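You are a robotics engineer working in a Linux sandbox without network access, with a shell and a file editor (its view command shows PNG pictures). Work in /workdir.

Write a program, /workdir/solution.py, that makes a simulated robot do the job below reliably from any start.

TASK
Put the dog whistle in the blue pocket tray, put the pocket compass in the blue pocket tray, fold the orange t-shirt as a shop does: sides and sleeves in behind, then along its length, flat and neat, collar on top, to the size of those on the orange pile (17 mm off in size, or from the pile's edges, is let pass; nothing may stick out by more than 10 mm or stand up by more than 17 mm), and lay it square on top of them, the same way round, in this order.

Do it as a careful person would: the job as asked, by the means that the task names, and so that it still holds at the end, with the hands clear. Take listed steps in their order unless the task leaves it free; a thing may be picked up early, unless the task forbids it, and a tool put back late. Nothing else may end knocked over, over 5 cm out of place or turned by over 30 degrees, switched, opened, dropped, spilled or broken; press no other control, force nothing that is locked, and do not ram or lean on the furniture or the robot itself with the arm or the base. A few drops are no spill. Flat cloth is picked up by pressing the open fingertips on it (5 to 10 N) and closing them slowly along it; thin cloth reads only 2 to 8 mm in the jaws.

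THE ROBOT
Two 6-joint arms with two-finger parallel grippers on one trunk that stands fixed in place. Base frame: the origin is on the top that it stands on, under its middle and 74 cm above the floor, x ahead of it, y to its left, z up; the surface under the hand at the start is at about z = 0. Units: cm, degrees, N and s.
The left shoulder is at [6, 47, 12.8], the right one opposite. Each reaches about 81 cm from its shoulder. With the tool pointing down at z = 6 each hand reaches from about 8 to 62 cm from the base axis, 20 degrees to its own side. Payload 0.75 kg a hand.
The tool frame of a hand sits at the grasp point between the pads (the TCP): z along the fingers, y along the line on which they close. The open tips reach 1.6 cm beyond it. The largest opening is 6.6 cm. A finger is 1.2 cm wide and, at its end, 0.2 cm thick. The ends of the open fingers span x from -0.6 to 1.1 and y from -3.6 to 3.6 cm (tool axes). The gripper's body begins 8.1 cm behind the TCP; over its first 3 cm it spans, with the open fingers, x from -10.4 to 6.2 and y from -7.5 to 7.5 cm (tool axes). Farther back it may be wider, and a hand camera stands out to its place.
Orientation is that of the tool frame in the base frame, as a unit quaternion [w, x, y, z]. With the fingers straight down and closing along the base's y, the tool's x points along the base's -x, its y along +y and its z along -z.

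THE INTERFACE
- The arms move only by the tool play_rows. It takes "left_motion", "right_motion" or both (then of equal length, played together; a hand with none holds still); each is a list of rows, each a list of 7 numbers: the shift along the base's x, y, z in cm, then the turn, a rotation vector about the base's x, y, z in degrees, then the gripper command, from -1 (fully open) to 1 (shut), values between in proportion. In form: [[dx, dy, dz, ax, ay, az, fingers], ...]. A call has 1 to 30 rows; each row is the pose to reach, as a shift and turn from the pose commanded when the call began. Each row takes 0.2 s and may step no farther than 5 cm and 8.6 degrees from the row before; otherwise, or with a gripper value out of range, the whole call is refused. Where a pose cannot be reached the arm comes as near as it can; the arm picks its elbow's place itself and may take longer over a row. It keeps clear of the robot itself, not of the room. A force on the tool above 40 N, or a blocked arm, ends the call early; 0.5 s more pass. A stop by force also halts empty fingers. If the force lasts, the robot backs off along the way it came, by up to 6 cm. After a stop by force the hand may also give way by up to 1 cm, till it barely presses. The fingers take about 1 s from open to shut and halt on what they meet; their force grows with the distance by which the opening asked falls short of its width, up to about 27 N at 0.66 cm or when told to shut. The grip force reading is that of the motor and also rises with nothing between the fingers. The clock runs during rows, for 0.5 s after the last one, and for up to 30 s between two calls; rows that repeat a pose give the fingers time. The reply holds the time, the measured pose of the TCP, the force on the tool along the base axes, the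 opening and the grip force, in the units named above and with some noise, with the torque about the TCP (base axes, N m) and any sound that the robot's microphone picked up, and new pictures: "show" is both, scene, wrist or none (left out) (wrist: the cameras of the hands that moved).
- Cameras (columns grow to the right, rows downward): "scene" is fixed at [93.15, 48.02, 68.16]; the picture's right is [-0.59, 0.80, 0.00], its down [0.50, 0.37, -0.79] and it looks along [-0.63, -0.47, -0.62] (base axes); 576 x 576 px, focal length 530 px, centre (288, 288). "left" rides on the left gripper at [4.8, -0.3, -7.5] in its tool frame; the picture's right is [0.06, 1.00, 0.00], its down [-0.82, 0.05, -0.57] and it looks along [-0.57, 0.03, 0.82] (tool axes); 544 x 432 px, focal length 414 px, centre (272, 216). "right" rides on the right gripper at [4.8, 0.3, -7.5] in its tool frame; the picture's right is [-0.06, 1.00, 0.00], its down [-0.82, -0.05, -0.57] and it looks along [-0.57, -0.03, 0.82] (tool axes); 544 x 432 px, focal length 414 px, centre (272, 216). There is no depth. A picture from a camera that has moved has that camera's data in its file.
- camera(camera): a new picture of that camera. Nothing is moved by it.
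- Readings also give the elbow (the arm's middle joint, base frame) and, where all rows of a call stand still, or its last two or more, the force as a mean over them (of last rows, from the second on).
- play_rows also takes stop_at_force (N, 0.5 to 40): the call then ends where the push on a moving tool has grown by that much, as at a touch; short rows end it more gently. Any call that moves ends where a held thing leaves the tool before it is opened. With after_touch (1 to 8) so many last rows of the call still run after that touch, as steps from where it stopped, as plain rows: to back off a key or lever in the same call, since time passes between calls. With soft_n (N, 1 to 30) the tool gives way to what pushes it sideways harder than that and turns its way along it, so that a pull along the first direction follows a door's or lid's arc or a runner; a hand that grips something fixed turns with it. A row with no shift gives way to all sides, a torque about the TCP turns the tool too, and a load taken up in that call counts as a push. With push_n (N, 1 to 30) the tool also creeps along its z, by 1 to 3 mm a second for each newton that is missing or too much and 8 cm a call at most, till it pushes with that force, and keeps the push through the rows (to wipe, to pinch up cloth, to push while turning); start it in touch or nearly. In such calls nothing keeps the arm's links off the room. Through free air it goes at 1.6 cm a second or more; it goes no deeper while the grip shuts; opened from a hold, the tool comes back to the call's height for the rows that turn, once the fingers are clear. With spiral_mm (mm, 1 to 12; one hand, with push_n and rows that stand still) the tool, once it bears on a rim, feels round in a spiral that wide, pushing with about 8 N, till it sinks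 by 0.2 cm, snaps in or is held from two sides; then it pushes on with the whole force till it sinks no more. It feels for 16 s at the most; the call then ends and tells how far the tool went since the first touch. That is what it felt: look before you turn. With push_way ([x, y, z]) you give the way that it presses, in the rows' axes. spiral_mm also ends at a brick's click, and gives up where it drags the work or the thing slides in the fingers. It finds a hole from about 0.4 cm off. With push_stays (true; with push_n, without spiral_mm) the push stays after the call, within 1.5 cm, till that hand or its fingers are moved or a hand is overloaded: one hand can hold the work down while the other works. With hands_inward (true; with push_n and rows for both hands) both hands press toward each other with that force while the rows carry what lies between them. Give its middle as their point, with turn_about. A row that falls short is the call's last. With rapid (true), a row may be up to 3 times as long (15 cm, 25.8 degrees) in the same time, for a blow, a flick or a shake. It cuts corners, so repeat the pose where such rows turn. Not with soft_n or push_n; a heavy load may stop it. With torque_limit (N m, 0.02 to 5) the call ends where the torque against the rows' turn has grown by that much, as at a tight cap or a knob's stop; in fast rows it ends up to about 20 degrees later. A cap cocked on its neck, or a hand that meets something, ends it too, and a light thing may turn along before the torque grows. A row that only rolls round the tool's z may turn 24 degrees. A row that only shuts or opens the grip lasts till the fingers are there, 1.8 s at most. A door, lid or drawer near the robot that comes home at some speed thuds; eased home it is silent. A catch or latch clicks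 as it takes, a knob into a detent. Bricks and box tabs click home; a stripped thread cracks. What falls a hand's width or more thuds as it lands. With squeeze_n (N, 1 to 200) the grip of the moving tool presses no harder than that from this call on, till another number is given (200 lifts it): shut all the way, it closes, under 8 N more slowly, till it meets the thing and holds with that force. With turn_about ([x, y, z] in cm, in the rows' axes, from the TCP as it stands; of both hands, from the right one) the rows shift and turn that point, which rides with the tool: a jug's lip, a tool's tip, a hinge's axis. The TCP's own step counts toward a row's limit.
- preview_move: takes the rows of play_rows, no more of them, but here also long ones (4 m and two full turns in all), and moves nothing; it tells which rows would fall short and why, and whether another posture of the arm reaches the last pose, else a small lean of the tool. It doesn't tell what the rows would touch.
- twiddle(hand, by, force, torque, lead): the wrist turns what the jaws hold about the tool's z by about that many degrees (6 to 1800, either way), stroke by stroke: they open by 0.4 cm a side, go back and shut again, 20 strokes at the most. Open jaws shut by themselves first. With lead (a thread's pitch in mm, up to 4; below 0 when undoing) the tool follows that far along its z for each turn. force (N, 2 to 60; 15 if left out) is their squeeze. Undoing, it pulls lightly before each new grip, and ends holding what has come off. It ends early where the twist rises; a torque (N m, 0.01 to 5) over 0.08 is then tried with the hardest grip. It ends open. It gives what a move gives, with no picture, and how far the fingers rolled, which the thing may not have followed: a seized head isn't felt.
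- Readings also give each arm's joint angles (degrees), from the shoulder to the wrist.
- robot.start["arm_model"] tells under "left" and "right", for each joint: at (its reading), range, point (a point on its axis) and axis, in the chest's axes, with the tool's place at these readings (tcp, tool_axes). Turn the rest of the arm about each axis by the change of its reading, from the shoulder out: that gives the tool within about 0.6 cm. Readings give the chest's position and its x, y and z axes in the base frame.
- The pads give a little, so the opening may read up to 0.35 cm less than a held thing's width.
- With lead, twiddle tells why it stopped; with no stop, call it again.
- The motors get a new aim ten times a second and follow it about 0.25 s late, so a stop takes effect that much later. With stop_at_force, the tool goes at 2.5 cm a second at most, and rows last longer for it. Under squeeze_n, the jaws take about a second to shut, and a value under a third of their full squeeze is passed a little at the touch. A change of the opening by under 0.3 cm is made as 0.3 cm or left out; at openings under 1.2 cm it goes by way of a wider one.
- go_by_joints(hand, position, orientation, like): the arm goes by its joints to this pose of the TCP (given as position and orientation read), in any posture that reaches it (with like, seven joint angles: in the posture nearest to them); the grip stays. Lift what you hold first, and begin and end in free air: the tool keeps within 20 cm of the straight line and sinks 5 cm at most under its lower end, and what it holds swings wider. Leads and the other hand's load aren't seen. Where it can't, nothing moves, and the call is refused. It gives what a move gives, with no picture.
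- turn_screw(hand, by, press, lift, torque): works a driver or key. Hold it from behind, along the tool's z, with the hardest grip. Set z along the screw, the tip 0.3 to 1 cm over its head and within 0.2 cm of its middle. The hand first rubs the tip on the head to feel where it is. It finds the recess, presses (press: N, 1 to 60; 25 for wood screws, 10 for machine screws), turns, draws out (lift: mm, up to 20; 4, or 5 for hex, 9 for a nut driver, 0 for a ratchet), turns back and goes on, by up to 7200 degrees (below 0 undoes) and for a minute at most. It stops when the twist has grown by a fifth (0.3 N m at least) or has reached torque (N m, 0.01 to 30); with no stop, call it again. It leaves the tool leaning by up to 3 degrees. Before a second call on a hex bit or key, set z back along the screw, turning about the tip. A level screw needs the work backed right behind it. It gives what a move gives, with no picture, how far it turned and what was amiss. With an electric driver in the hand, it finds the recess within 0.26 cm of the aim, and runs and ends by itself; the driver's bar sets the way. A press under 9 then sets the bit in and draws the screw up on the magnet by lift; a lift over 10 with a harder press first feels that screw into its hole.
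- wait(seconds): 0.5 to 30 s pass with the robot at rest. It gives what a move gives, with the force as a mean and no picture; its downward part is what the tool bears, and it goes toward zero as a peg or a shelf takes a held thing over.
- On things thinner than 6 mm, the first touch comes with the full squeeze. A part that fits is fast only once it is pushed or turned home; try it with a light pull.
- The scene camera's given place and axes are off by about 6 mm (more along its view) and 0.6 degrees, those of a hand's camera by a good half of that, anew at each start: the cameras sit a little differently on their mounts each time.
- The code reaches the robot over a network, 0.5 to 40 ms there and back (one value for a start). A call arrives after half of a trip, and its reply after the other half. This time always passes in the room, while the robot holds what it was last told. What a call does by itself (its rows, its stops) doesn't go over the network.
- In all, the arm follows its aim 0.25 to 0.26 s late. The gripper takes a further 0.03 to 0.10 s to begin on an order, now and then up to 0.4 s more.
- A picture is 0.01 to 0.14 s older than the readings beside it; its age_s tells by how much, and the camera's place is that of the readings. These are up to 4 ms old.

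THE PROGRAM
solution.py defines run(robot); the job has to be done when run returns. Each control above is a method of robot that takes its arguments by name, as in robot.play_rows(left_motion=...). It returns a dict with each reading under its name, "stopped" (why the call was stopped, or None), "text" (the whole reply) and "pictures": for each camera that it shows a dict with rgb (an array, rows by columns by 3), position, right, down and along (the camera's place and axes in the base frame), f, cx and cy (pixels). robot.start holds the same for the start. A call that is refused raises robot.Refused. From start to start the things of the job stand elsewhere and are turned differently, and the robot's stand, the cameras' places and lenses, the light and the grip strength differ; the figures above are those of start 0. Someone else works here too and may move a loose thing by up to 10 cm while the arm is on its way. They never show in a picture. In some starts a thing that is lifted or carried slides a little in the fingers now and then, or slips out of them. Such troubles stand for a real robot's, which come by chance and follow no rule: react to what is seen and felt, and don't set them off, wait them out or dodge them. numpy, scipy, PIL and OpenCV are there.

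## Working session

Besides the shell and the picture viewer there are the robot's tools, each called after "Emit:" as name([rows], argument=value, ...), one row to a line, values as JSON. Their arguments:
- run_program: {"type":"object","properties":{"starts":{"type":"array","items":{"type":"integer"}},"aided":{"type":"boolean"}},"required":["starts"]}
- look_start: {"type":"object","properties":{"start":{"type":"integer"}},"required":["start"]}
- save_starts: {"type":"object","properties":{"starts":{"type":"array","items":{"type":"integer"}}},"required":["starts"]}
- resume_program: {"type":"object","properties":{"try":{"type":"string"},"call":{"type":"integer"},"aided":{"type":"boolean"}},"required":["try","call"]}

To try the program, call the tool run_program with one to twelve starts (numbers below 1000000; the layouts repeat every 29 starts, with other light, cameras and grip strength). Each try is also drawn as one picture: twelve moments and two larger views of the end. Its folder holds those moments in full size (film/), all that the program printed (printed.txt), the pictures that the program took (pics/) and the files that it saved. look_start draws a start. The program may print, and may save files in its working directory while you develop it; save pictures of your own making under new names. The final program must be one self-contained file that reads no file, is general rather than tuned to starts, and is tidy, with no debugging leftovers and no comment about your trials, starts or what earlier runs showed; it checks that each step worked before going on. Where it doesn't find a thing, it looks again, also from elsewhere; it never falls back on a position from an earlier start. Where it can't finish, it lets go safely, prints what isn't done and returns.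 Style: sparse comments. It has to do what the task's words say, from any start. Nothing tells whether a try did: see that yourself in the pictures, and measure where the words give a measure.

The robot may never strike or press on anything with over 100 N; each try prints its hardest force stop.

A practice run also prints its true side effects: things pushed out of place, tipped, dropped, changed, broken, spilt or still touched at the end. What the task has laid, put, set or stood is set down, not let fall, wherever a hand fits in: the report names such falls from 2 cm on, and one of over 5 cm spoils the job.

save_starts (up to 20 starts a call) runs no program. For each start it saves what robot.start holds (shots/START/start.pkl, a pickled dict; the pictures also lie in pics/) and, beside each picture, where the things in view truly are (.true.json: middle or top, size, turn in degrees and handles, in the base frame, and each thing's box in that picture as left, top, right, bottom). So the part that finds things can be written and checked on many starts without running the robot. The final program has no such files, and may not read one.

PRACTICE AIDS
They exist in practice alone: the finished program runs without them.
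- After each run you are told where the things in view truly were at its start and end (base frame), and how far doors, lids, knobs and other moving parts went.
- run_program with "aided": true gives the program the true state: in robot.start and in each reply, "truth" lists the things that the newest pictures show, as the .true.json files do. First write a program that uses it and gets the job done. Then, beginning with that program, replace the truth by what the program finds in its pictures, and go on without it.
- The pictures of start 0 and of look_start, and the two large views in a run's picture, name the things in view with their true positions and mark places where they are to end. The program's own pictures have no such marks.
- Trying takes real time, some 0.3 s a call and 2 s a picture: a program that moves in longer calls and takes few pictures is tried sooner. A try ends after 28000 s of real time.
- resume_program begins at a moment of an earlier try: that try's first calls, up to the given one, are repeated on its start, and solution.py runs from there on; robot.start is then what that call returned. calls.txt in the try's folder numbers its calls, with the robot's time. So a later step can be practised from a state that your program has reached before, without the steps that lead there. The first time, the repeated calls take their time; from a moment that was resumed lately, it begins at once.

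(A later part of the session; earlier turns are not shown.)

Emit:
run_program(starts=[2,4,6,7,12,13,14,19,20,23,27,28], aided=true)

```text
start 2: the program ran to its end; ended at 1054 s after 469 calls; force stops 1, the hardest at 41 N; side effects: none; picture: runs/024_start2/film.png
truly, at the start (base frame, cm): dog whistle middle [39.6, -8.1, 0.9], turned 152.0 degrees; blue pocket tray top [52.4, -31.8, 0.4], turned 72.0 degrees; pocket compass middle [44.7, 7.1, 0.9], turned -60.0 degrees; orange t-shirt middle [38.9, 38.3, 2.2], its own corners (two of the hem, then the upper outer ends) [[43.1, 36.5, 0.1], [39.5, 39.8, 2.2], [47.4, 32.0, 0.3], [41.8, 45.9, 0.1]], the middle of its top edge [29.1, 30.2, 0.4], 24% lying open; folded orange t-shirt middle [29.3, -32.2, 3.1], turned 74.0 degrees; folded orange t-shirt middle [28.3, -32.3, 1.0], turned 72.0 degrees; pocket tray middle [52.4, -31.8, 1.4], turned 72.0 degrees
truly, at the end (base frame, cm): dog whistle middle [54.5, -47.4, 1.3], turned -163.0 degrees; blue pocket tray top [55.4, -43.8, 0.4], turned 85.0 degrees; pocket compass middle [55.5, -40.8, 1.3], turned -40.0 degrees; orange t-shirt middle [23.7, 7.3, 0.9], its own corners (two of the hem, then the upper outer ends) [[31.6, 23.6, 0.2], [20.6, 32.1, 0.2], [37.3, 7.8, 0.1], [27.3, -7.3, 0.1]], the middle of its top edge [20.9, -10.6, 1.4], 50% lying open; folded orange t-shirt middle [29.1, -31.7, 3.1], turned 79.0 degrees; folded orange t-shirt middle [28.3, -31.3, 1.0], turned 76.0 degrees; pocket tray middle [55.4, -43.8, 1.4], turned 85.0 degrees
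Stopped: the t-shirt could not be spread out.
Not done: folding the t-shirt and laying it square on the pile.

start 4: the program ran to its end; ended at 955 s after 406 calls; force stops 0; side effects: none; picture: runs/024_start4/film.png
truly, at the start (base frame, cm): dog whistle middle [58.1, -20.3, 0.9], turned 118.0 degrees; blue pocket tray top [52.1, -33.8, 0.4], turned 87.0 degrees; pocket compass middle [36.9, -5.8, 0.9], turned 46.0 degrees; orange t-shirt middle [38.7, 21.7, 2.2], its own corners (two of the hem, then the upper outer ends) [[43.2, 20.8, 0.1], [39.0, 23.2, 2.2], [48.4, 17.3, 0.3], [39.9, 29.7, 0.1]], the middle of its top edge [30.9, 11.7, 0.4], 24% lying open; folded orange t-shirt middle [30.5, -39.7, 3.1], turned 66.0 degrees; folded orange t-shirt middle [29.6, -40.1, 1.0], turned 63.0 degrees
truly, at the end (base frame, cm): dog whistle middle [51.6, -37.2, 1.3], turned -167.0 degrees; blue pocket tray top [52.2, -34.1, 0.4], turned 87.0 degrees; pocket compass middle [52.1, -31.0, 1.3], turned 3.0 degrees; orange t-shirt middle [31.5, -40.0, 5.4], its own corners (two of the hem, then the upper outer ends) [[22.7, -46.3, 4.7], [27.4, -31.9, 4.3], [24.8, -39.0, 5.5], [23.6, -40.3, 4.7]], the middle of its top edge [19.1, -36.4, 4.3], 30% lying open; folded orange t-shirt middle [30.8, -38.9, 3.1], turned 81.0 degrees; folded orange t-shirt middle [30.6, -40.4, 1.0], turned 78.0 degrees; pocket tray middle [52.2, -34.1, 1.4], turned 87.0 degrees
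Stopped: the t-shirt lies on the pile, but 19 mm off its edges.
Not done: folding the t-shirt and laying it square on the pile.

start 6: the program ran to its end; ended at 1202 s after 486 calls; force stops 0; side effects: none; picture: runs/024_start6/film.png
truly, at the start (base frame, cm): dog whistle middle [43.5, 3.5, 0.9], turned 128.0 degrees; blue pocket tray top [46.1, -23.2, 0.4], turned 100.0 degrees; pocket compass middle [51.3, 3.5, 0.9], turned 173.0 degrees; orange t-shirt middle [44.0, 38.2, 2.2], its own corners (two of the hem, then the upper outer ends) [[47.1, 34.8, 0.1], [45.2, 39.2, 2.2], [49.2, 28.8, 0.3], [49.8, 43.8, 0.1]], the middle of its top edge [31.8, 34.8, 0.4], 24% lying open; pocket tray middle [46.1, -23.2, 1.4], turned 100.0 degrees; folded orange t-shirt middle [23.9, -28.1, 3.1], turned 70.0 degrees; folded orange t-shirt middle [23.0, -28.4, 1.0], turned 68.0 degrees
truly, at the end (base frame, cm): dog whistle middle [46.0, -26.6, 1.3], turned -51.0 degrees; blue pocket tray top [46.3, -23.2, 0.4], turned 100.0 degrees; pocket compass middle [45.8, -19.8, 1.3], turned 174.0 degrees; orange t-shirt middle [25.9, -27.2, 5.4], its own corners (two of the hem, then the upper outer ends) [[18.7, -29.9, 4.6], [19.4, -17.4, 4.6], [23.0, -33.9, 5.2], [18.5, -25.3, 6.2]], the middle of its top edge [14.2, -23.4, 4.3], 28% lying open; folded orange t-shirt middle [23.6, -26.7, 3.1], turned 84.0 degrees; folded orange t-shirt middle [25.1, -28.9, 1.0], turned 84.0 degrees; pocket tray middle [46.3, -23.2, 1.4], turned 100.0 degrees
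Stopped: the t-shirt lies on the pile, but 36 mm off its edges.
Not done: folding the t-shirt and laying it square on the pile.

start 7: the program ran to its end; ended at 445 s after 211 calls; force stops 0; side effects: none; picture: runs/024_start7/film.png
truly, at the start (base frame, cm): dog whistle middle [46.4, 1.2, 0.9], turned -124.0 degrees; blue pocket tray top [53.6, -26.5, 0.4], turned 82.0 degrees; pocket compass middle [27.1, 3.9, 0.9], turned -15.0 degrees; orange t-shirt middle [38.7, 33.3, 2.2], its own corners (two of the hem, then the upper outer ends) [[43.3, 33.3, 0.1], [38.6, 34.9, 2.2], [49.0, 30.8, 0.3], [38.4, 41.4, 0.1]], the middle of its top edge [32.8, 22.1, 0.4], 24% lying open; folded orange t-shirt middle [31.5, -28.2, 3.1], turned 60.0 degrees; folded orange t-shirt middle [30.7, -28.5, 1.0], turned 57.0 degrees; pocket tray middle [53.6, -26.5, 1.4], turned 82.0 degrees
truly, at the end (base frame, cm): dog whistle middle [51.7, -29.4, 1.3], turned -172.0 degrees; blue pocket tray top [52.8, -26.4, 0.4], turned 83.0 degrees; pocket compass middle [53.3, -23.5, 1.3], turned -51.0 degrees; orange t-shirt middle [33.8, -28.7, 5.5], its own corners (two of the hem, then the upper outer ends) [[25.3, -30.9, 4.5], [30.3, -23.5, 4.6], [27.1, -29.9, 4.3], [28.2, -24.4, 5.5]], the middle of its top edge [21.7, -24.4, 4.3], 28% lying open; folded orange t-shirt middle [31.6, -27.7, 3.1], turned 70.0 degrees; folded orange t-shirt middle [31.6, -29.0, 1.0], turned 68.0 degrees; pocket tray middle [52.8, -26.4, 1.4], turned 83.0 degrees

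start 12: the program ran to its end; ended at 1033 s after 465 calls; force stops 0; side effects: none; picture: runs/024_start12/film.png
truly, at the start (base frame, cm): dog whistle middle [37.4, -0.2, 0.9], turned 93.0 degrees; blue pocket tray top [40.6, -25.3, 0.4], turned 122.0 degrees; pocket compass middle [17.1, -1.9, 0.9], turned 113.0 degrees; orange t-shirt middle [31.7, 31.6, 2.2], its own corners (two of the hem, then the upper outer ends) [[36.1, 30.5, 0.1], [32.0, 33.1, 2.2], [41.1, 26.7, 0.3], [33.4, 39.5, 0.1]], the middle of its top edge [23.3, 22.1, 0.4], 24% lying open; folded orange t-shirt middle [15.2, -27.9, 3.1], turned 66.0 degrees; pocket tray middle [40.6, -25.3, 1.4], turned 122.0 degrees; folded orange t-shirt middle [14.3, -28.3, 1.0], turned 63.0 degrees
truly, at the end (base frame, cm): dog whistle middle [42.2, -29.0, 1.3], turned -8.0 degrees; blue pocket tray top [40.6, -25.9, 0.4], turned 122.0 degrees; pocket compass middle [38.7, -23.5, 1.3], turned 132.0 degrees; orange t-shirt middle [27.5, 12.2, 0.6], its own corners (two of the hem, then the upper outer ends) [[43.1, 30.6, 1.2], [21.7, 36.7, 0.2], [28.9, 6.0, 0.1], [44.4, -5.0, 0.6]], the middle of its top edge [18.6, -5.7, 0.2], 71% lying open; folded orange t-shirt middle [15.2, -27.9, 3.1], turned 66.0 degrees; folded orange t-shirt middle [14.3, -28.3, 1.0], turned 63.0 degrees; pocket tray middle [40.6, -25.9, 1.4], turned 122.0 degrees
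Stopped: the t-shirt could not be spread out.
Not done: folding the t-shirt and laying it square on the pile.

start 13: the program ran to its end; ended at 861 s after 359 calls; force stops 0; side effects: none; picture: runs/024_start13/film.png
truly, at the start (base frame, cm): dog whistle middle [39.9, -5.5, 0.9], turned 146.0 degrees; blue pocket tray top [28.1, -37.1, 0.4], turned 85.0 degrees; pocket compass middle [19.1, -3.7, 0.9], turned 53.0 degrees; orange t-shirt middle [26.8, 31.5, 2.2], its own corners (two of the hem, then the upper outer ends) [[31.4, 31.2, 0.1], [26.9, 33.1, 2.2], [37.0, 28.3, 0.3], [27.2, 39.6, 0.1]], the middle of its top edge [20.2, 20.7, 0.4], 24% lying open; folded orange t-shirt middle [6.3, -24.0, 3.1], turned 85.0 degrees; folded orange t-shirt middle [5.3, -23.9, 1.0], turned 83.0 degrees; pocket tray middle [28.1, -37.1, 1.4], turned 85.0 degrees
truly, at the end (base frame, cm): dog whistle middle [27.4, -40.8, 1.3], turned -169.0 degrees; blue pocket tray top [28.1, -37.1, 0.4], turned 85.0 degrees; pocket compass middle [28.4, -34.2, 1.3], turned 104.0 degrees; orange t-shirt middle [7.3, -24.1, 5.6], its own corners (two of the hem, then the upper outer ends) [[0.0, -31.1, 4.6], [-0.4, -18.2, 4.3], [2.9, -27.4, 4.7], [1.4, -21.7, 6.2]], the middle of its top edge [-4.1, -22.4, 4.3], 26% lying open; pocket tray middle [28.1, -37.1, 1.4], turned 85.0 degrees; folded orange t-shirt middle [6.3, -23.0, 3.1], turned 89.0 degrees; folded orange t-shirt middle [3.7, -24.8, 1.0], turned 86.0 degrees

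start 14: the program ran to its end; ended at 1037 s after 460 calls; force stops 0; side effects: none; picture: runs/024_start14/film.png
truly, at the start (base frame, cm): dog whistle middle [32.5, -3.0, 0.9], turned 153.0 degrees; blue pocket tray top [40.1, -37.0, 0.4], turned 120.0 degrees; pocket compass middle [30.6, 7.0, 0.9], turned 103.0 degrees; orange t-shirt middle [34.6, 36.1, 2.2], its own corners (two of the hem, then the upper outer ends) [[39.1, 35.2, 0.1], [34.9, 37.7, 2.2], [44.3, 31.7, 0.3], [35.8, 44.1, 0.1]], the middle of its top edge [26.8, 26.1, 0.4], 24% lying open; folded orange t-shirt middle [16.5, -22.5, 3.1], turned 73.0 degrees; folded orange t-shirt middle [15.5, -22.7, 1.0], turned 71.0 degrees; pocket tray middle [40.1, -37.0, 1.4], turned 120.0 degrees
truly, at the end (base frame, cm): dog whistle middle [41.1, -39.2, 1.3], turned 171.0 degrees; blue pocket tray top [40.1, -37.0, 0.4], turned 120.0 degrees; pocket compass middle [38.6, -34.5, 1.3], turned 144.0 degrees; orange t-shirt middle [17.4, -22.5, 5.5], its own corners (two of the hem, then the upper outer ends) [[8.1, -28.6, 4.2], [11.6, -14.4, 4.3], [12.7, -26.2, 5.0], [10.4, -21.1, 6.1]], the middle of its top edge [6.1, -18.2, 4.3], 28% lying open; pocket tray middle [40.1, -37.0, 1.4], turned 120.0 degrees; folded orange t-shirt middle [16.0, -20.9, 3.1], turned 77.0 degrees; folded orange t-shirt middle [15.0, -20.2, 1.0], turned 72.0 degrees

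start 19: the program ran to its end; ended at 532 s after 233 calls; force stops 0; side effects: none; picture: runs/024_start19/film.png
truly, at the start (base frame, cm): dog whistle middle [55.5, -7.2, 0.9], turned 27.0 degrees; blue pocket tray top [54.5, -31.5, 0.4], turned 95.0 degrees; pocket compass middle [39.9, 7.2, 0.9], turned 159.0 degrees; orange t-shirt middle [33.5, 33.7, 2.2], its own corners (two of the hem, then the upper outer ends) [[38.0, 32.7, 0.1], [33.8, 35.2, 2.2], [43.1, 29.2, 0.3], [34.8, 41.7, 0.1]], the middle of its top edge [25.6, 23.8, 0.4], 24% lying open; folded orange t-shirt middle [29.5, -28.0, 3.1], turned 120.0 degrees; folded orange t-shirt middle [28.9, -28.5, 1.0], turned 118.0 degrees
truly, at the end (base frame, cm): dog whistle middle [55.3, -34.2, 1.3], turned 22.0 degrees; blue pocket tray top [54.5, -31.5, 0.4], turned 95.0 degrees; pocket compass middle [54.4, -28.4, 1.3], turned 110.0 degrees; orange t-shirt middle [31.0, -26.9, 5.5], its own corners (two of the hem, then the upper outer ends) [[26.8, -38.7, 4.0], [21.9, -24.1, 4.3], [27.3, -30.0, 6.0], [24.8, -26.8, 6.0]], the middle of its top edge [18.9, -29.1, 4.3], 28% lying open; folded orange t-shirt middle [29.4, -27.6, 3.1], turned 109.0 degrees; folded orange t-shirt middle [28.7, -28.8, 1.0], turned 107.0 degrees; pocket tray middle [54.5, -31.5, 1.4], turned 95.0 degrees

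start 20: the program ran to its end; ended at 712 s after 325 calls; force stops 0; side effects: none; picture: runs/024_start20/film.png
truly, at the start (base frame, cm): dog whistle middle [36.7, -8.1, 0.9], turned -179.0 degrees; blue pocket tray top [46.7, -29.7, 0.4], turned 60.0 degrees; pocket compass middle [44.6, 6.4, 0.9], turned -46.0 degrees; orange t-shirt middle [40.5, 31.8, 2.2], its own corners (two of the hem, then the upper outer ends) [[45.1, 31.8, 0.1], [40.4, 33.4, 2.2], [50.8, 29.3, 0.3], [40.2, 39.9, 0.1]], the middle of its top edge [34.6, 20.6, 0.4], 24% lying open; folded orange t-shirt middle [21.0, -23.0, 3.1], turned 76.0 degrees; folded orange t-shirt middle [20.0, -23.0, 1.0], turned 74.0 degrees; pocket tray middle [46.7, -29.7, 1.4], turned 60.0 degrees
truly, at the end (base frame, cm): dog whistle middle [43.8, -32.0, 1.3], turned -159.0 degrees; blue pocket tray top [46.0, -29.4, 0.4], turned 62.0 degrees; pocket compass middle [47.7, -26.4, 1.3], turned -76.0 degrees; orange t-shirt middle [22.4, -23.6, 5.4], its own corners (two of the hem, then the upper outer ends) [[15.9, -29.5, 4.4], [14.5, -16.3, 4.3], [18.7, -29.9, 5.8], [14.7, -25.3, 5.1]], the middle of its top edge [9.8, -19.3, 4.3], 30% lying open; folded orange t-shirt middle [20.4, -23.1, 3.1], turned 80.0 degrees; folded orange t-shirt middle [20.6, -25.8, 1.0], turned 80.0 degrees; pocket tray middle [46.0, -29.4, 1.4], turned 62.0 degrees
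Stopped: the t-shirt lies on the pile, but 37 mm off its edges.
Not done: folding the t-shirt and laying it square on the pile.

start 23: the program ran to its end; ended at 1189 s after 494 calls; force stops 0; side effects: none; picture: runs/024_start23/film.png
truly, at the start (base frame, cm): dog whistle middle [26.1, -2.5, 0.9], turned 99.0 degrees; blue pocket tray top [36.6, -21.3, 0.4], turned 102.0 degrees; pocket compass middle [14.8, 8.3, 0.9], turned -13.0 degrees; orange t-shirt middle [31.4, 35.8, 2.2], its own corners (two of the hem, then the upper outer ends) [[35.5, 33.5, 0.1], [32.2, 37.2, 2.2], [39.2, 28.5, 0.3], [35.2, 43.0, 0.1]], the middle of its top edge [20.9, 28.8, 0.4], 24% lying open; pocket tray middle [36.6, -21.3, 1.4], turned 102.0 degrees; folded orange t-shirt middle [11.2, -21.4, 3.1], turned 108.0 degrees; folded orange t-shirt middle [10.3, -22.4, 1.0], turned 105.0 degrees
truly, at the end (base frame, cm): dog whistle middle [37.3, -24.1, 1.3], turned 29.0 degrees; blue pocket tray top [36.6, -21.3, 0.4], turned 102.0 degrees; pocket compass middle [36.0, -18.2, 1.3], turned -33.0 degrees; orange t-shirt middle [12.5, -21.1, 5.5], its own corners (two of the hem, then the upper outer ends) [[5.2, -27.5, 4.5], [2.8, -18.3, 4.6], [10.4, -26.8, 5.5], [6.2, -20.9, 5.7]], the middle of its top edge [0.2, -22.6, 4.3], 26% lying open; folded orange t-shirt middle [10.5, -21.0, 3.1], turned 107.0 degrees; folded orange t-shirt middle [9.3, -22.3, 1.0], turned 104.0 degrees; pocket tray middle [36.6, -21.3, 1.4], turned 102.0 degrees

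start 27: the program ran to its end; ended at 1030 s after 452 calls; force stops 0; side effects: none; picture: runs/024_start27/film.png
truly, at the start (base frame, cm): dog whistle middle [48.3, 1.4, 0.9], turned -119.0 degrees; blue pocket tray top [47.3, -33.3, 0.4], turned 95.0 degrees; pocket compass middle [41.1, 5.0, 0.9], turned 60.0 degrees; orange t-shirt middle [34.2, 22.5, 2.2], its own corners (two of the hem, then the upper outer ends) [[37.6, 19.4, 0.1], [35.3, 23.7, 2.2], [40.2, 13.7, 0.3], [39.4, 28.7, 0.1]], the middle of its top edge [22.4, 18.1, 0.4], 24% lying open; folded orange t-shirt middle [22.5, -27.1, 3.1], turned 112.0 degrees; folded orange t-shirt middle [21.6, -27.9, 1.0], turned 109.0 degrees; pocket tray middle [47.3, -33.3, 1.4], turned 95.0 degrees
truly, at the end (base frame, cm): dog whistle middle [47.5, -36.4, 1.3], turned -160.0 degrees; blue pocket tray top [47.3, -33.3, 0.4], turned 95.0 degrees; pocket compass middle [47.0, -30.5, 1.3], turned 90.0 degrees; orange t-shirt middle [32.7, 36.1, 2.7], its own corners (two of the hem, then the upper outer ends) [[33.5, 30.5, 0.2], [32.8, 41.5, 0.2], [34.9, 36.3, 2.9], [31.0, 29.2, 0.1]], the middle of its top edge [32.1, 40.1, 0.4], 19% lying open; folded orange t-shirt middle [22.7, -32.2, 1.0], turned 105.0 degrees; folded orange t-shirt middle [22.7, -26.0, 3.1], turned 110.0 degrees; pocket tray middle [47.3, -33.3, 1.4], turned 95.0 degrees
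Stopped: the t-shirt could not be spread out.
Not done: folding the t-shirt and laying it square on the pile.

start 28: the program ran to its end; ended at 463 s after 197 calls; force stops 0; side effects: none; picture: runs/024_start28/film.png
truly, at the start (base frame, cm): dog whistle middle [35.0, -24.8, 0.9], turned 19.0 degrees; blue pocket tray top [52.1, -44.9, 0.4], turned 84.0 degrees; pocket compass middle [48.8, -7.7, 0.9], turned 159.0 degrees; orange t-shirt middle [33.4, 15.6, 2.2], its own corners (two of the hem, then the upper outer ends) [[37.6, 13.6, 0.1], [34.1, 17.1, 2.2], [41.7, 8.9, 0.3], [36.7, 23.1, 0.1]], the middle of its top edge [23.3, 8.0, 0.4], 24% lying open; folded orange t-shirt middle [31.2, -45.0, 3.1], turned 88.0 degrees; folded orange t-shirt middle [30.2, -45.1, 1.0], turned 86.0 degrees; pocket tray middle [52.1, -44.9, 1.4], turned 84.0 degrees
truly, at the end (base frame, cm): dog whistle middle [52.2, -47.6, 1.3], turned 22.0 degrees; blue pocket tray top [52.1, -44.9, 0.4], turned 84.0 degrees; pocket compass middle [52.3, -41.7, 1.3], turned 60.0 degrees; orange t-shirt middle [32.9, -44.7, 5.5], its own corners (two of the hem, then the upper outer ends) [[27.4, -50.2, 4.4], [27.4, -38.5, 4.3], [28.6, -44.3, 4.9], [25.3, -45.9, 4.6]], the middle of its top edge [20.7, -43.0, 4.3], 28% lying open; folded orange t-shirt middle [31.3, -44.6, 3.1], turned 89.0 degrees; folded orange t-shirt middle [30.3, -44.9, 1.0], turned 86.0 degrees; pocket tray middle [52.1, -44.9, 1.4], turned 84.0 degrees
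```

```bash
cd /workdir; ls; ls runs | tail -20; wc -l dev/*.py
```

```text
dev
dev_022
old
pics
runs
shots
solution.py
start0
tools
view
022_start20
022_start23
022_start24
022_start28
022_start3
022_start4
022_start7
023_start0
024_start12
024_start13
024_start14
024_start19
024_start2
024_start20
024_start23
024_start27
024_start28
024_start4
024_start6
024_start7
  129 dev/arms.py
  163 dev/cal.py
  192 dev/cloth.py
  221 dev/core.py
  139 dev/dev.py
   28 dev/e23.py
   27 dev/exp.py
  217 dev/flat.py
  167 dev/fold.py
   85 dev/job.py
  154 dev/pile.py
   91 dev/see.py
  143 dev/shirt.py
  213 dev/things.py
 1969 total
```

```bash
cd /workdir; cat dev/core.py dev/arms.py dev/see.py
```

```text
from dataclasses import dataclass, replace
from itertools import permutations, product

import cv2
import numpy as np
from scipy import ndimage, optimize
from scipy.spatial import cKDTree
from scipy.spatial.transform import Rotation as Rot

HANDS = ("left", "right")
SHOULDER = {"left": np.array([6.0, 47.0, 12.8]), "right": np.array([6.0, -47.0, 12.8])}
UP = np.array([0.0, 0.0, 1.0])
OPEN = 6.6


def vec(*v):
    return np.array(v, float)


def norm(v):
    return float(np.linalg.norm(v))


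def unit(v):
    return np.asarray(v, float) / (norm(v) + 1e-12)


def cross(a, b):
    return vec(a[1] * b[2] - a[2] * b[1], a[2] * b[0] - a[0] * b[2], a[0] * b[1] - a[1] * b[0])


def angle(y, x):
    return float(np.degrees(np.arctan2(y, x)))


def heading(v):
    return angle(v[1], v[0])


def turned(rotvec):
    return cv2.Rodrigues(np.radians(np.asarray(rotvec, float)))[0]


def turn_of(matrix):
    return np.degrees(cv2.Rodrigues(matrix)[0].ravel())


def along(deg):
    return vec(np.cos(np.radians(deg)), np.sin(np.radians(deg)))


def left_of(v):
    return vec(-v[1], v[0])


def wrap(a, period=360.0):
    return (a + period / 2) % period - period / 2


def at(p, z):
    return vec(p[0], p[1], z)


def bearing(hand, p):
    return heading(np.asarray(p)[:2] - SHOULDER[hand][:2])


@dataclass(frozen=True)
class Pose:
    """Fingers down with the camera facing `yaw`, then the tips leant by the vector `lean` (degrees)."""
    p: np.ndarray
    yaw: float
    lean: np.ndarray
    gap: float

    def axes(self):
        return turned((self.lean[1], -self.lean[0], 0)) @ turned((0, 0, self.yaw)) * (-1, 1, -1)

    def but(self, **changes):
        return replace(self, **changes)

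    def to(self, p, z=None):
        return replace(self, p=np.asarray(p, float) if z is None else at(p, z))

    def up(self, dz):
        return self.to(self.p + dz * UP)

    def blend(self, other, t):
        return Pose(*(a + (b - a) * t for a, b in zip((self.p, self.yaw, self.lean, self.gap),
                                                      (other.p, other.yaw, other.lean, other.gap))))


def apart(a, b):
    return max(norm(b.p - a.p), 0.55 * np.hypot(b.yaw - a.yaw, norm(b.lean - a.lean)))


def pose_from(hand, p, axes, gap):
    z = axes[:, 2]
    lean = unit(z[:2]) * angle(norm(z[:2]), -z[2])
    yaw = heading(turned((-lean[1], lean[0], 0)) @ -axes[:, 0])
    pose = Pose(np.asarray(p, float), yaw, lean, gap)
    return pose.but(yaw=yaw + 360 * round(joints(hand, pose)[5] / 360))


def skeleton(hand, p, z):
    """Elbow, wrist, the shoulder's and elbow's axis, the forearm's direction and the wrist's hinge."""
    w = p - 20.0 * z - SHOULDER[hand]
    d, out = norm(w), unit(at(w, 0))
    upper = np.arctan2(w @ out, w[2]) - np.arccos(np.clip((d * d + 36.4) / (61.2 * d), -1, 1))
    elbow = 30.6 * (np.sin(upper) * out + np.cos(upper) * UP)
    fore = unit(w - elbow)
    return elbow, w, vec(-out[1], out[0], 0), fore, unit(cross(fore, z))


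def joints(hand, pose):
    """Shoulder-to-wrist distance and the five joint angles after the waist."""
    _, y, z = pose.axes().T
    elbow, w, side, fore, hinge = skeleton(hand, pose.p, z)
    out = cross(side, UP)
    shoulder, wound = angle(elbow @ out, elbow[2]) - 11.2, heading(w) - pose.yaw
    return (norm(w), shoulder, angle(fore @ out, fore[2]) - shoulder, angle(cross(side, hinge) @ fore, side @ hinge),
            angle(norm(cross(fore, z)), fore @ z), wound + wrap(angle(cross(hinge, y) @ z, hinge @ y) - wound))


def posture(hand, pose):
    return vec(bearing(hand, pose.p - 20 * pose.axes()[:, 2]), *joints(hand, pose)[1:])


def bent(hand, p, axes, offsets):
    """Turn the six joints on by `offsets` from the posture that has the tool at p; gives the turn and the new p."""
    elbow, wrist, side, fore, hinge = skeleton(hand, p, axes[:, 2])
    total, p = np.eye(3), p - SHOULDER[hand]
    for axis, pivot, by in zip((axes[:, 2], hinge, fore, side, side, UP), (wrist, wrist, wrist, elbow, 0, 0), offsets[::-1]):
        step = turned(axis * by)
        total, p = step @ total, pivot + step @ (p - pivot)
    return total, p + SHOULDER[hand]


BALLS = np.array([(0, 0, -3), (-7, 0, -12), (0, -4, -11), (0, 4, -11), (4, 0, -9), (-2, 0, -16)])
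RADII = np.r_[4, 4.5, 4.5, 4.5, 3.5, 5, [4] * 10]
BODY = np.array([(-10.4, 0, -8.1), (6.2, 0, -8.1), *product((-2, 2), (-7.5, 7.5), [-8.1])])


def bulk(hand, pose):
    """The centres of balls that cover the hand and the arm."""
    axes = pose.axes()
    elbow, wrist = skeleton(hand, pose.p, axes[:, 2])[:2]
    arm = np.vstack([wrist + np.outer(np.arange(6) / 5, elbow - wrist), np.outer(np.arange(4) / 3, elbow)])
    return np.vstack([pose.p + BALLS @ axes.T, SHOULDER[hand] + arm])


def cramp(hand, pose):
    """How much nearer than it should the hand comes to the trunk, and to its own arm's base."""
    palm = pose.p - 8 * pose.axes()[:, 2]
    return (RADII + 3.5 - np.hypot(*bulk(hand, pose).T[:2])).max(), min(19.8 - norm((palm - SHOULDER[hand])[:2]), 27 - palm[2])


def strain(hand, pose):
    """Zero or less where the arm takes the pose with some room to spare."""
    d, shoulder, elbow, twist, bend, roll = joints(hand, pose)
    axes = pose.axes()
    overhang = norm((pose.p - 20 * axes[:, 2] - SHOULDER[hand])[:2])
    lowest = pose.p[2] + (BODY @ axes[2]).min()
    return max(4 * max(cramp(hand, pose)), 4 * (d - 58.5), shoulder - 64, -95 - shoulder, elbow - 160, abs(twist) - 85,
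               bend - 116, 12 - bend, abs(roll) - 164, 4 * (9 - overhang), 4 * (1.2 - lowest))


def room(poses):
    """The clearance between the two arms."""
    a, b = (bulk(h, poses[h]) for h in HANDS)
    return (np.linalg.norm(a[:, None] - b, axis=-1) - RADII[:, None] - RADII).min()


def eased(hand, pose, most=80.0):
    """The pose with the least further lean, outward or inward, that the arm can take."""
    if strain(hand, pose) <= 0:
        return pose
    out = along(bearing(hand, pose.p))
    best = (np.inf, pose)
    for extra in sorted(np.arange(-40, most, 2.0), key=abs):
        tried = pose.but(lean=pose.lean + extra * out)
        s = strain(hand, tried)
        if s <= 0:
            return tried
        best = min(best, (s, tried), key=lambda b: b[0])
    return best[1]


def unwound(hand, pose):
    roll = joints(hand, pose)[5]
    return pose.but(yaw=pose.yaw + roll - np.clip(roll, -165, 165))


def facing(hand, p, yaw=None, gap=OPEN, lean=(0.0, 0.0), period=360.0):
    b = bearing(hand, p)
    return eased(hand, Pose(np.asarray(p, float), b if yaw is None else b + wrap(yaw - b, period), vec(*lean), gap))


LENS = vec(4.8, 0, -7.5)
SIGHT = unit(vec(-0.53, 0, 0.85))


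def view_pose(hand, target, distance, near, slants=(0, 10, 20, 30), sides=(-40, 0, 40)):
    """A pose from which the hand's camera looks at target, as steeply and as close to `near` as can be."""
    best = (np.inf, None)
    b = bearing(hand, target)
    for slant in slants:
        for side in (0,) if slant == 0 else sides:
            ray = at(np.sin(np.radians(slant)) * along(b + side), -np.cos(np.radians(slant)))
            base = turned(unit(cross(SIGHT, ray)) * angle(norm(cross(SIGHT, ray)), SIGHT @ ray))
            for spin in range(0, 360, 15):
                axes = turned(spin * ray) @ base
                pose = pose_from(hand, at(target, 0) - distance * ray - axes @ LENS, axes, OPEN)
                cost = 20 * max(0, strain(hand, pose)) + slant + 0.05 * abs(pose.yaw - near.yaw) + 0.2 * abs(joints(hand, pose)[3])
                best = min(best, (cost, pose), key=lambda c: c[0])
    return best[1]


def tool_reading(reply, hand):
    w, x, y, z = reply[hand + "_orientation"]
    return vec(*reply[hand + "_position"]), Rot.from_quat([x, y, z, w]).as_matrix()

class Unfinished(Exception):
    """The job can't be carried on."""


class Mishap(Exception):
    """A step has gone wrong and can be tried again."""


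class Arms:
    """Takes true poses and makes up for joint offsets, friction and sag."""
    FRICTION = vec(0.2, 0.8, 0.45, 0, 0, 0)
    SAG = vec(0, 1.5, 0, 0, 0, 0)

    def __init__(self, robot):
        self.robot, self.last, self.settled = robot, robot.start, True
        self.cal, self.obstacles = Calibration(), {}
        self.way = {h: np.zeros(6) for h in HANDS}
        self.trim = {h: np.zeros(3) for h in HANDS}
        self.aim = {h: self.read(h, min(OPEN, self.gap(h))) for h in HANDS}
        self.sent = {h: self.order(h, self.aim[h]) for h in HANDS}

    def clock(self):
        return self.last["clock"]

    def gap(self, hand):
        return self.last[hand + "_grip_width"]

    def read(self, hand, gap=0.0):
        p, axes = tool_reading(self.last, hand)
        turn, p = bent(hand, p, axes, self.cal.offsets(hand))
        return pose_from(hand, p, turn @ axes, gap)

    def order(self, hand, pose):
        axes = pose.axes()
        turn, p = bent(hand, pose.p, axes, self.FRICTION * self.way[hand] - self.SAG - self.cal.offsets(hand))
        return p + self.trim[hand], turn @ axes

    def calibrate(self, shots):
        before = {h: self.read(h) for h in HANDS}
        self.cal.fit(shots)
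        for h, old in before.items():
            new = self.read(h, self.aim[h].gap)
            self.aim[h] = new.to(new.p + self.aim[h].p - old.p)
        for shot in shots:
            shot.cam = self.cal.camera(shot)

    def path(self, legs, pace):
        hands = [h for h in HANDS if any(h in leg for leg in legs)]
        now, rows = {h: self.aim[h] for h in hands}, []
        for leg in legs:
            goal = {h: leg.get(h, now[h]) for h in hands}
            n = max(leg.get("rows", 1), *(int(np.ceil(apart(now[h], goal[h]) / leg.get("pace", pace))) for h in hands))
            between = [{h: now[h].blend(goal[h], i / n) for h in hands} for i in range(1, n)]
            rows += [{h: unwound(h, eased(h, unwound(h, q))) if strain(h, q) > 2 else q for h, q in row.items()} for row in between] + [goal]
            now = goal
        return rows

    def orders(self, poses, most):
        """Commands for the poses, with more put in wherever a step would be too long."""
        was, sent, rows = dict(self.aim), dict(self.sent), []
        for row in poses:
            for h, q in row.items():
                self.way[h] = np.clip(self.way[h] + posture(h, q) - posture(h, was[h]), -1, 1)
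            new = {h: self.order(h, q) for h, q in row.items()}
            steps = {h: (new[h][0] - sent[h][0], turn_of(new[h][1] @ sent[h][1].T)) for h in row}
            n = 1 + int(max(max(norm(shift) / 4.95, norm(turn) / 8.5) for shift, turn in steps.values()) / most)
            rows += [{h: (sent[h][0] + shift * i / n, turned(turn * i / n) @ sent[h][1], row[h].gap)
                      for h, (shift, turn) in steps.items()} for i in range(1, n + 1)]
            was, sent = row, new
        return rows

    def play(self, rows, options):
        motions = {h + "_motion": [[*map(float, p - self.sent[h][0]), *map(float, turn_of(axes @ self.sent[h][1].T)),
                                    float(np.clip(1 - 2 * gap / OPEN, -1, 1))] for p, axes, gap in (row[h] for row in rows)]
                   for h in rows[0]}
        try:
            self.last, self.settled = self.robot.play_rows(**motions, **options), False
        except self.robot.Refused as refusal:
            self.aim = {h: self.read(h, self.aim[h].gap) for h in HANDS}
            raise Mishap(f"a move was refused ({refusal})")
        self.sent.update({h: order[:2] for h, order in rows[-1].items()})
        return not (self.last["stopped"] or "out of reach" in self.last["text"])

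    def move(self, *legs, pace=4.0, strict=True, **options):
        """Each leg maps hands to poses and may set its own "pace" (cm a row) or least number of "rows"."""
        poses = self.path(legs, pace)
        if min(room({**self.aim, **row}) for row in poses) < min(0.5, room(self.aim) - 0.5):
            raise Mishap("the arms would meet")
        rapid = max(leg.get("pace", pace) for leg in legs) > 5
        rows = self.orders(poses, 3 if rapid else 1)
        if rapid:
            options["rapid"] = True
        done = all(self.play(rows[i:i + 30], options) for i in range(0, len(rows), 30))
        for h, pose in poses[-1].items():
            now = self.read(h, pose.gap)
            self.aim[h] = pose if done else now
            if self.last["stopped"]:
                self.sent[h], self.trim[h] = tool_reading(self.last, h), np.zeros(3)
            elif "push_n" in options:
                self.aim[h] = self.aim[h].to(now.p)
                p, axes = self.order(h, self.aim[h])
                self.sent[h] = p + 0.6 * axes[:, 2], axes
            elif not done:
                self.sent[h] = self.order(h, now)
            elif pose.p[2] > 4.5:
                self.trim[h] += np.clip(0.4 * (pose.p - now.p), -0.5, 0.5)
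        if strict and not done and max(apart(self.aim[h], q) for h, q in poses[-1].items()) > 2.5:
            raise Mishap("an arm was stopped")

    def settle(self, hands, within=0.3, axes=(1, 1, 1)):
        for _ in range(3):
            off = {h: (self.aim[h].p - self.read(h).p) * axes for h in hands}
            if max(map(norm, off.values())) < within:
                return
            for h in hands:
                self.trim[h] += np.clip(off[h], -1.2, 1.2)
            self.play(self.orders([{h: self.aim[h] for h in hands}], 1), {})

    def go(self, *legs, strict=True):
        self.move(*legs, pace=9.0, strict=strict)

    def look(self, name):
        if not self.settled:
            self.last, self.settled = self.robot.wait(seconds=0.5), True
        shot = Shot(name, {**self.last, **self.robot.camera(camera=name)})
        shot.cam = self.cal.camera(shot)
        return shot


def pieces(mask, least=1):
    labels, count = ndimage.label(mask)
    sizes = np.bincount(labels.ravel(), minlength=count + 1)
    return [labels == i for i in np.argsort(-sizes) if i and sizes[i] >= least]


def filled(mask):
    hull = np.zeros(mask.shape, np.uint8)
    cv2.fillConvexPoly(hull, cv2.convexHull(cv2.findNonZero(mask.astype(np.uint8))), 1)
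    return hull > 0


def footprint(shot, mask, height):
    """The table cells under an upright thing of this height with this silhouette."""
    return (shot.cam.plan(mask, 0.1 * height) > 0.5) & (shot.cam.plan(mask, 0.9 * height) > 0.5)


@dataclass(frozen=True)
class Box:
    centre: np.ndarray
    axis: np.ndarray
    size: np.ndarray

    def local(self, points):
        return (points - self.centre) @ np.array([self.axis, left_of(self.axis)]).T

    def point(self, ahead, aside):
        return self.centre + ahead * self.axis + aside * left_of(self.axis)

    def outside(self, points):
        return (np.abs(self.local(points)) - self.size / 2).max(-1)

    def ring(self):
        corners = [self.point(*(self.size / 2 * s)) for s in ((1, 1), (1, -1), (-1, -1), (-1, 1))]
        return np.vstack([np.linspace(a, b, 10, endpoint=False) for a, b in zip(corners, np.roll(corners, -1, 0))])

    def toward(self, way):
        return replace(self, axis=self.axis * np.sign(self.axis @ way))


def box_round(points):
    centre, size, turn = cv2.minAreaRect(np.float32(points))
    return Box(vec(*centre), along(turn + 90 * (size[1] > size[0])), vec(max(size), min(size)))


def sightings(shot, kind):
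    """Footprints of all that is wholly in view and looks like a thing of this kind."""
    if kind == "whistle":
        mask, height, areas = shot.dark() & (np.abs(shot.tint).max(-1) < 0.3), 1.8, (2.5, 13)
    elif kind == "compass":
        mask, height, areas = grown(grown(shot.brass() | ((shot.grey > 0.2) & grown(shot.brass(), 12)), 2), -2), 1.8, (11, 27)
    else:
        mask, height, areas = grown(grown(shot.blue(), 4), -4), 2.8, (110, 210)
    hidden, cloth, found = shot.hidden(), grown(shot.orange(), 4), []
    for piece in pieces(mask, 25)[:12]:
        if (piece & hidden).sum() > 0.012 * piece.sum() or (kind != "tray" and (piece & cloth).sum() > 0.2 * piece.sum()):
            continue
        cells = footprint(shot, piece if kind == "whistle" else filled(piece), height)
        if areas[0] < cells.sum() * CELL ** 2 < areas[1] and box_round(GRID[cells]).size[0] < 2.2 * areas[1] ** 0.5:
            found.append(cells)
    return found


def middle(cells):
    return GRID[cells].mean(0)


def agreed(shots, kind, table):
    """The sighting that most others agree with."""
    found = [c for s in shots for c in sightings(s, kind) if table.holds(middle(c))]
    if not found:
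        return None
    spots = np.array([middle(c) for c in found])
    return found[int(np.argmax([np.exp(-np.linalg.norm(spots - p, axis=1) / 2).sum() for p in spots]))]


class Table:
    def __init__(self, shots):
        bare = sum(s.cam.plan(grown(s.bare(), 3)) for s in shots)
        other = sum(s.cam.plan(~(grown(s.bare(), 6) | s.hidden() | s.orange() | s.blue())) for s in shots)
        score = np.cumsum((bare - other)[:, np.abs(GRID[0, :, 1]) < 45].sum(1))
        self.edge = GRID[int(score.argmax()), 0, 0]

    def holds(self, p):
        return -6 < p[0] < self.edge and abs(p[1]) < 70 and norm(p) > 7


def orange_cells(shots, z):
    seen = sum(s.cam.plan(~s.hidden(), z) for s in shots)
    return sum(s.cam.plan(s.cloth() & ~s.hidden(), z) for s in shots) > 0.6 * np.maximum(seen, 1)
```

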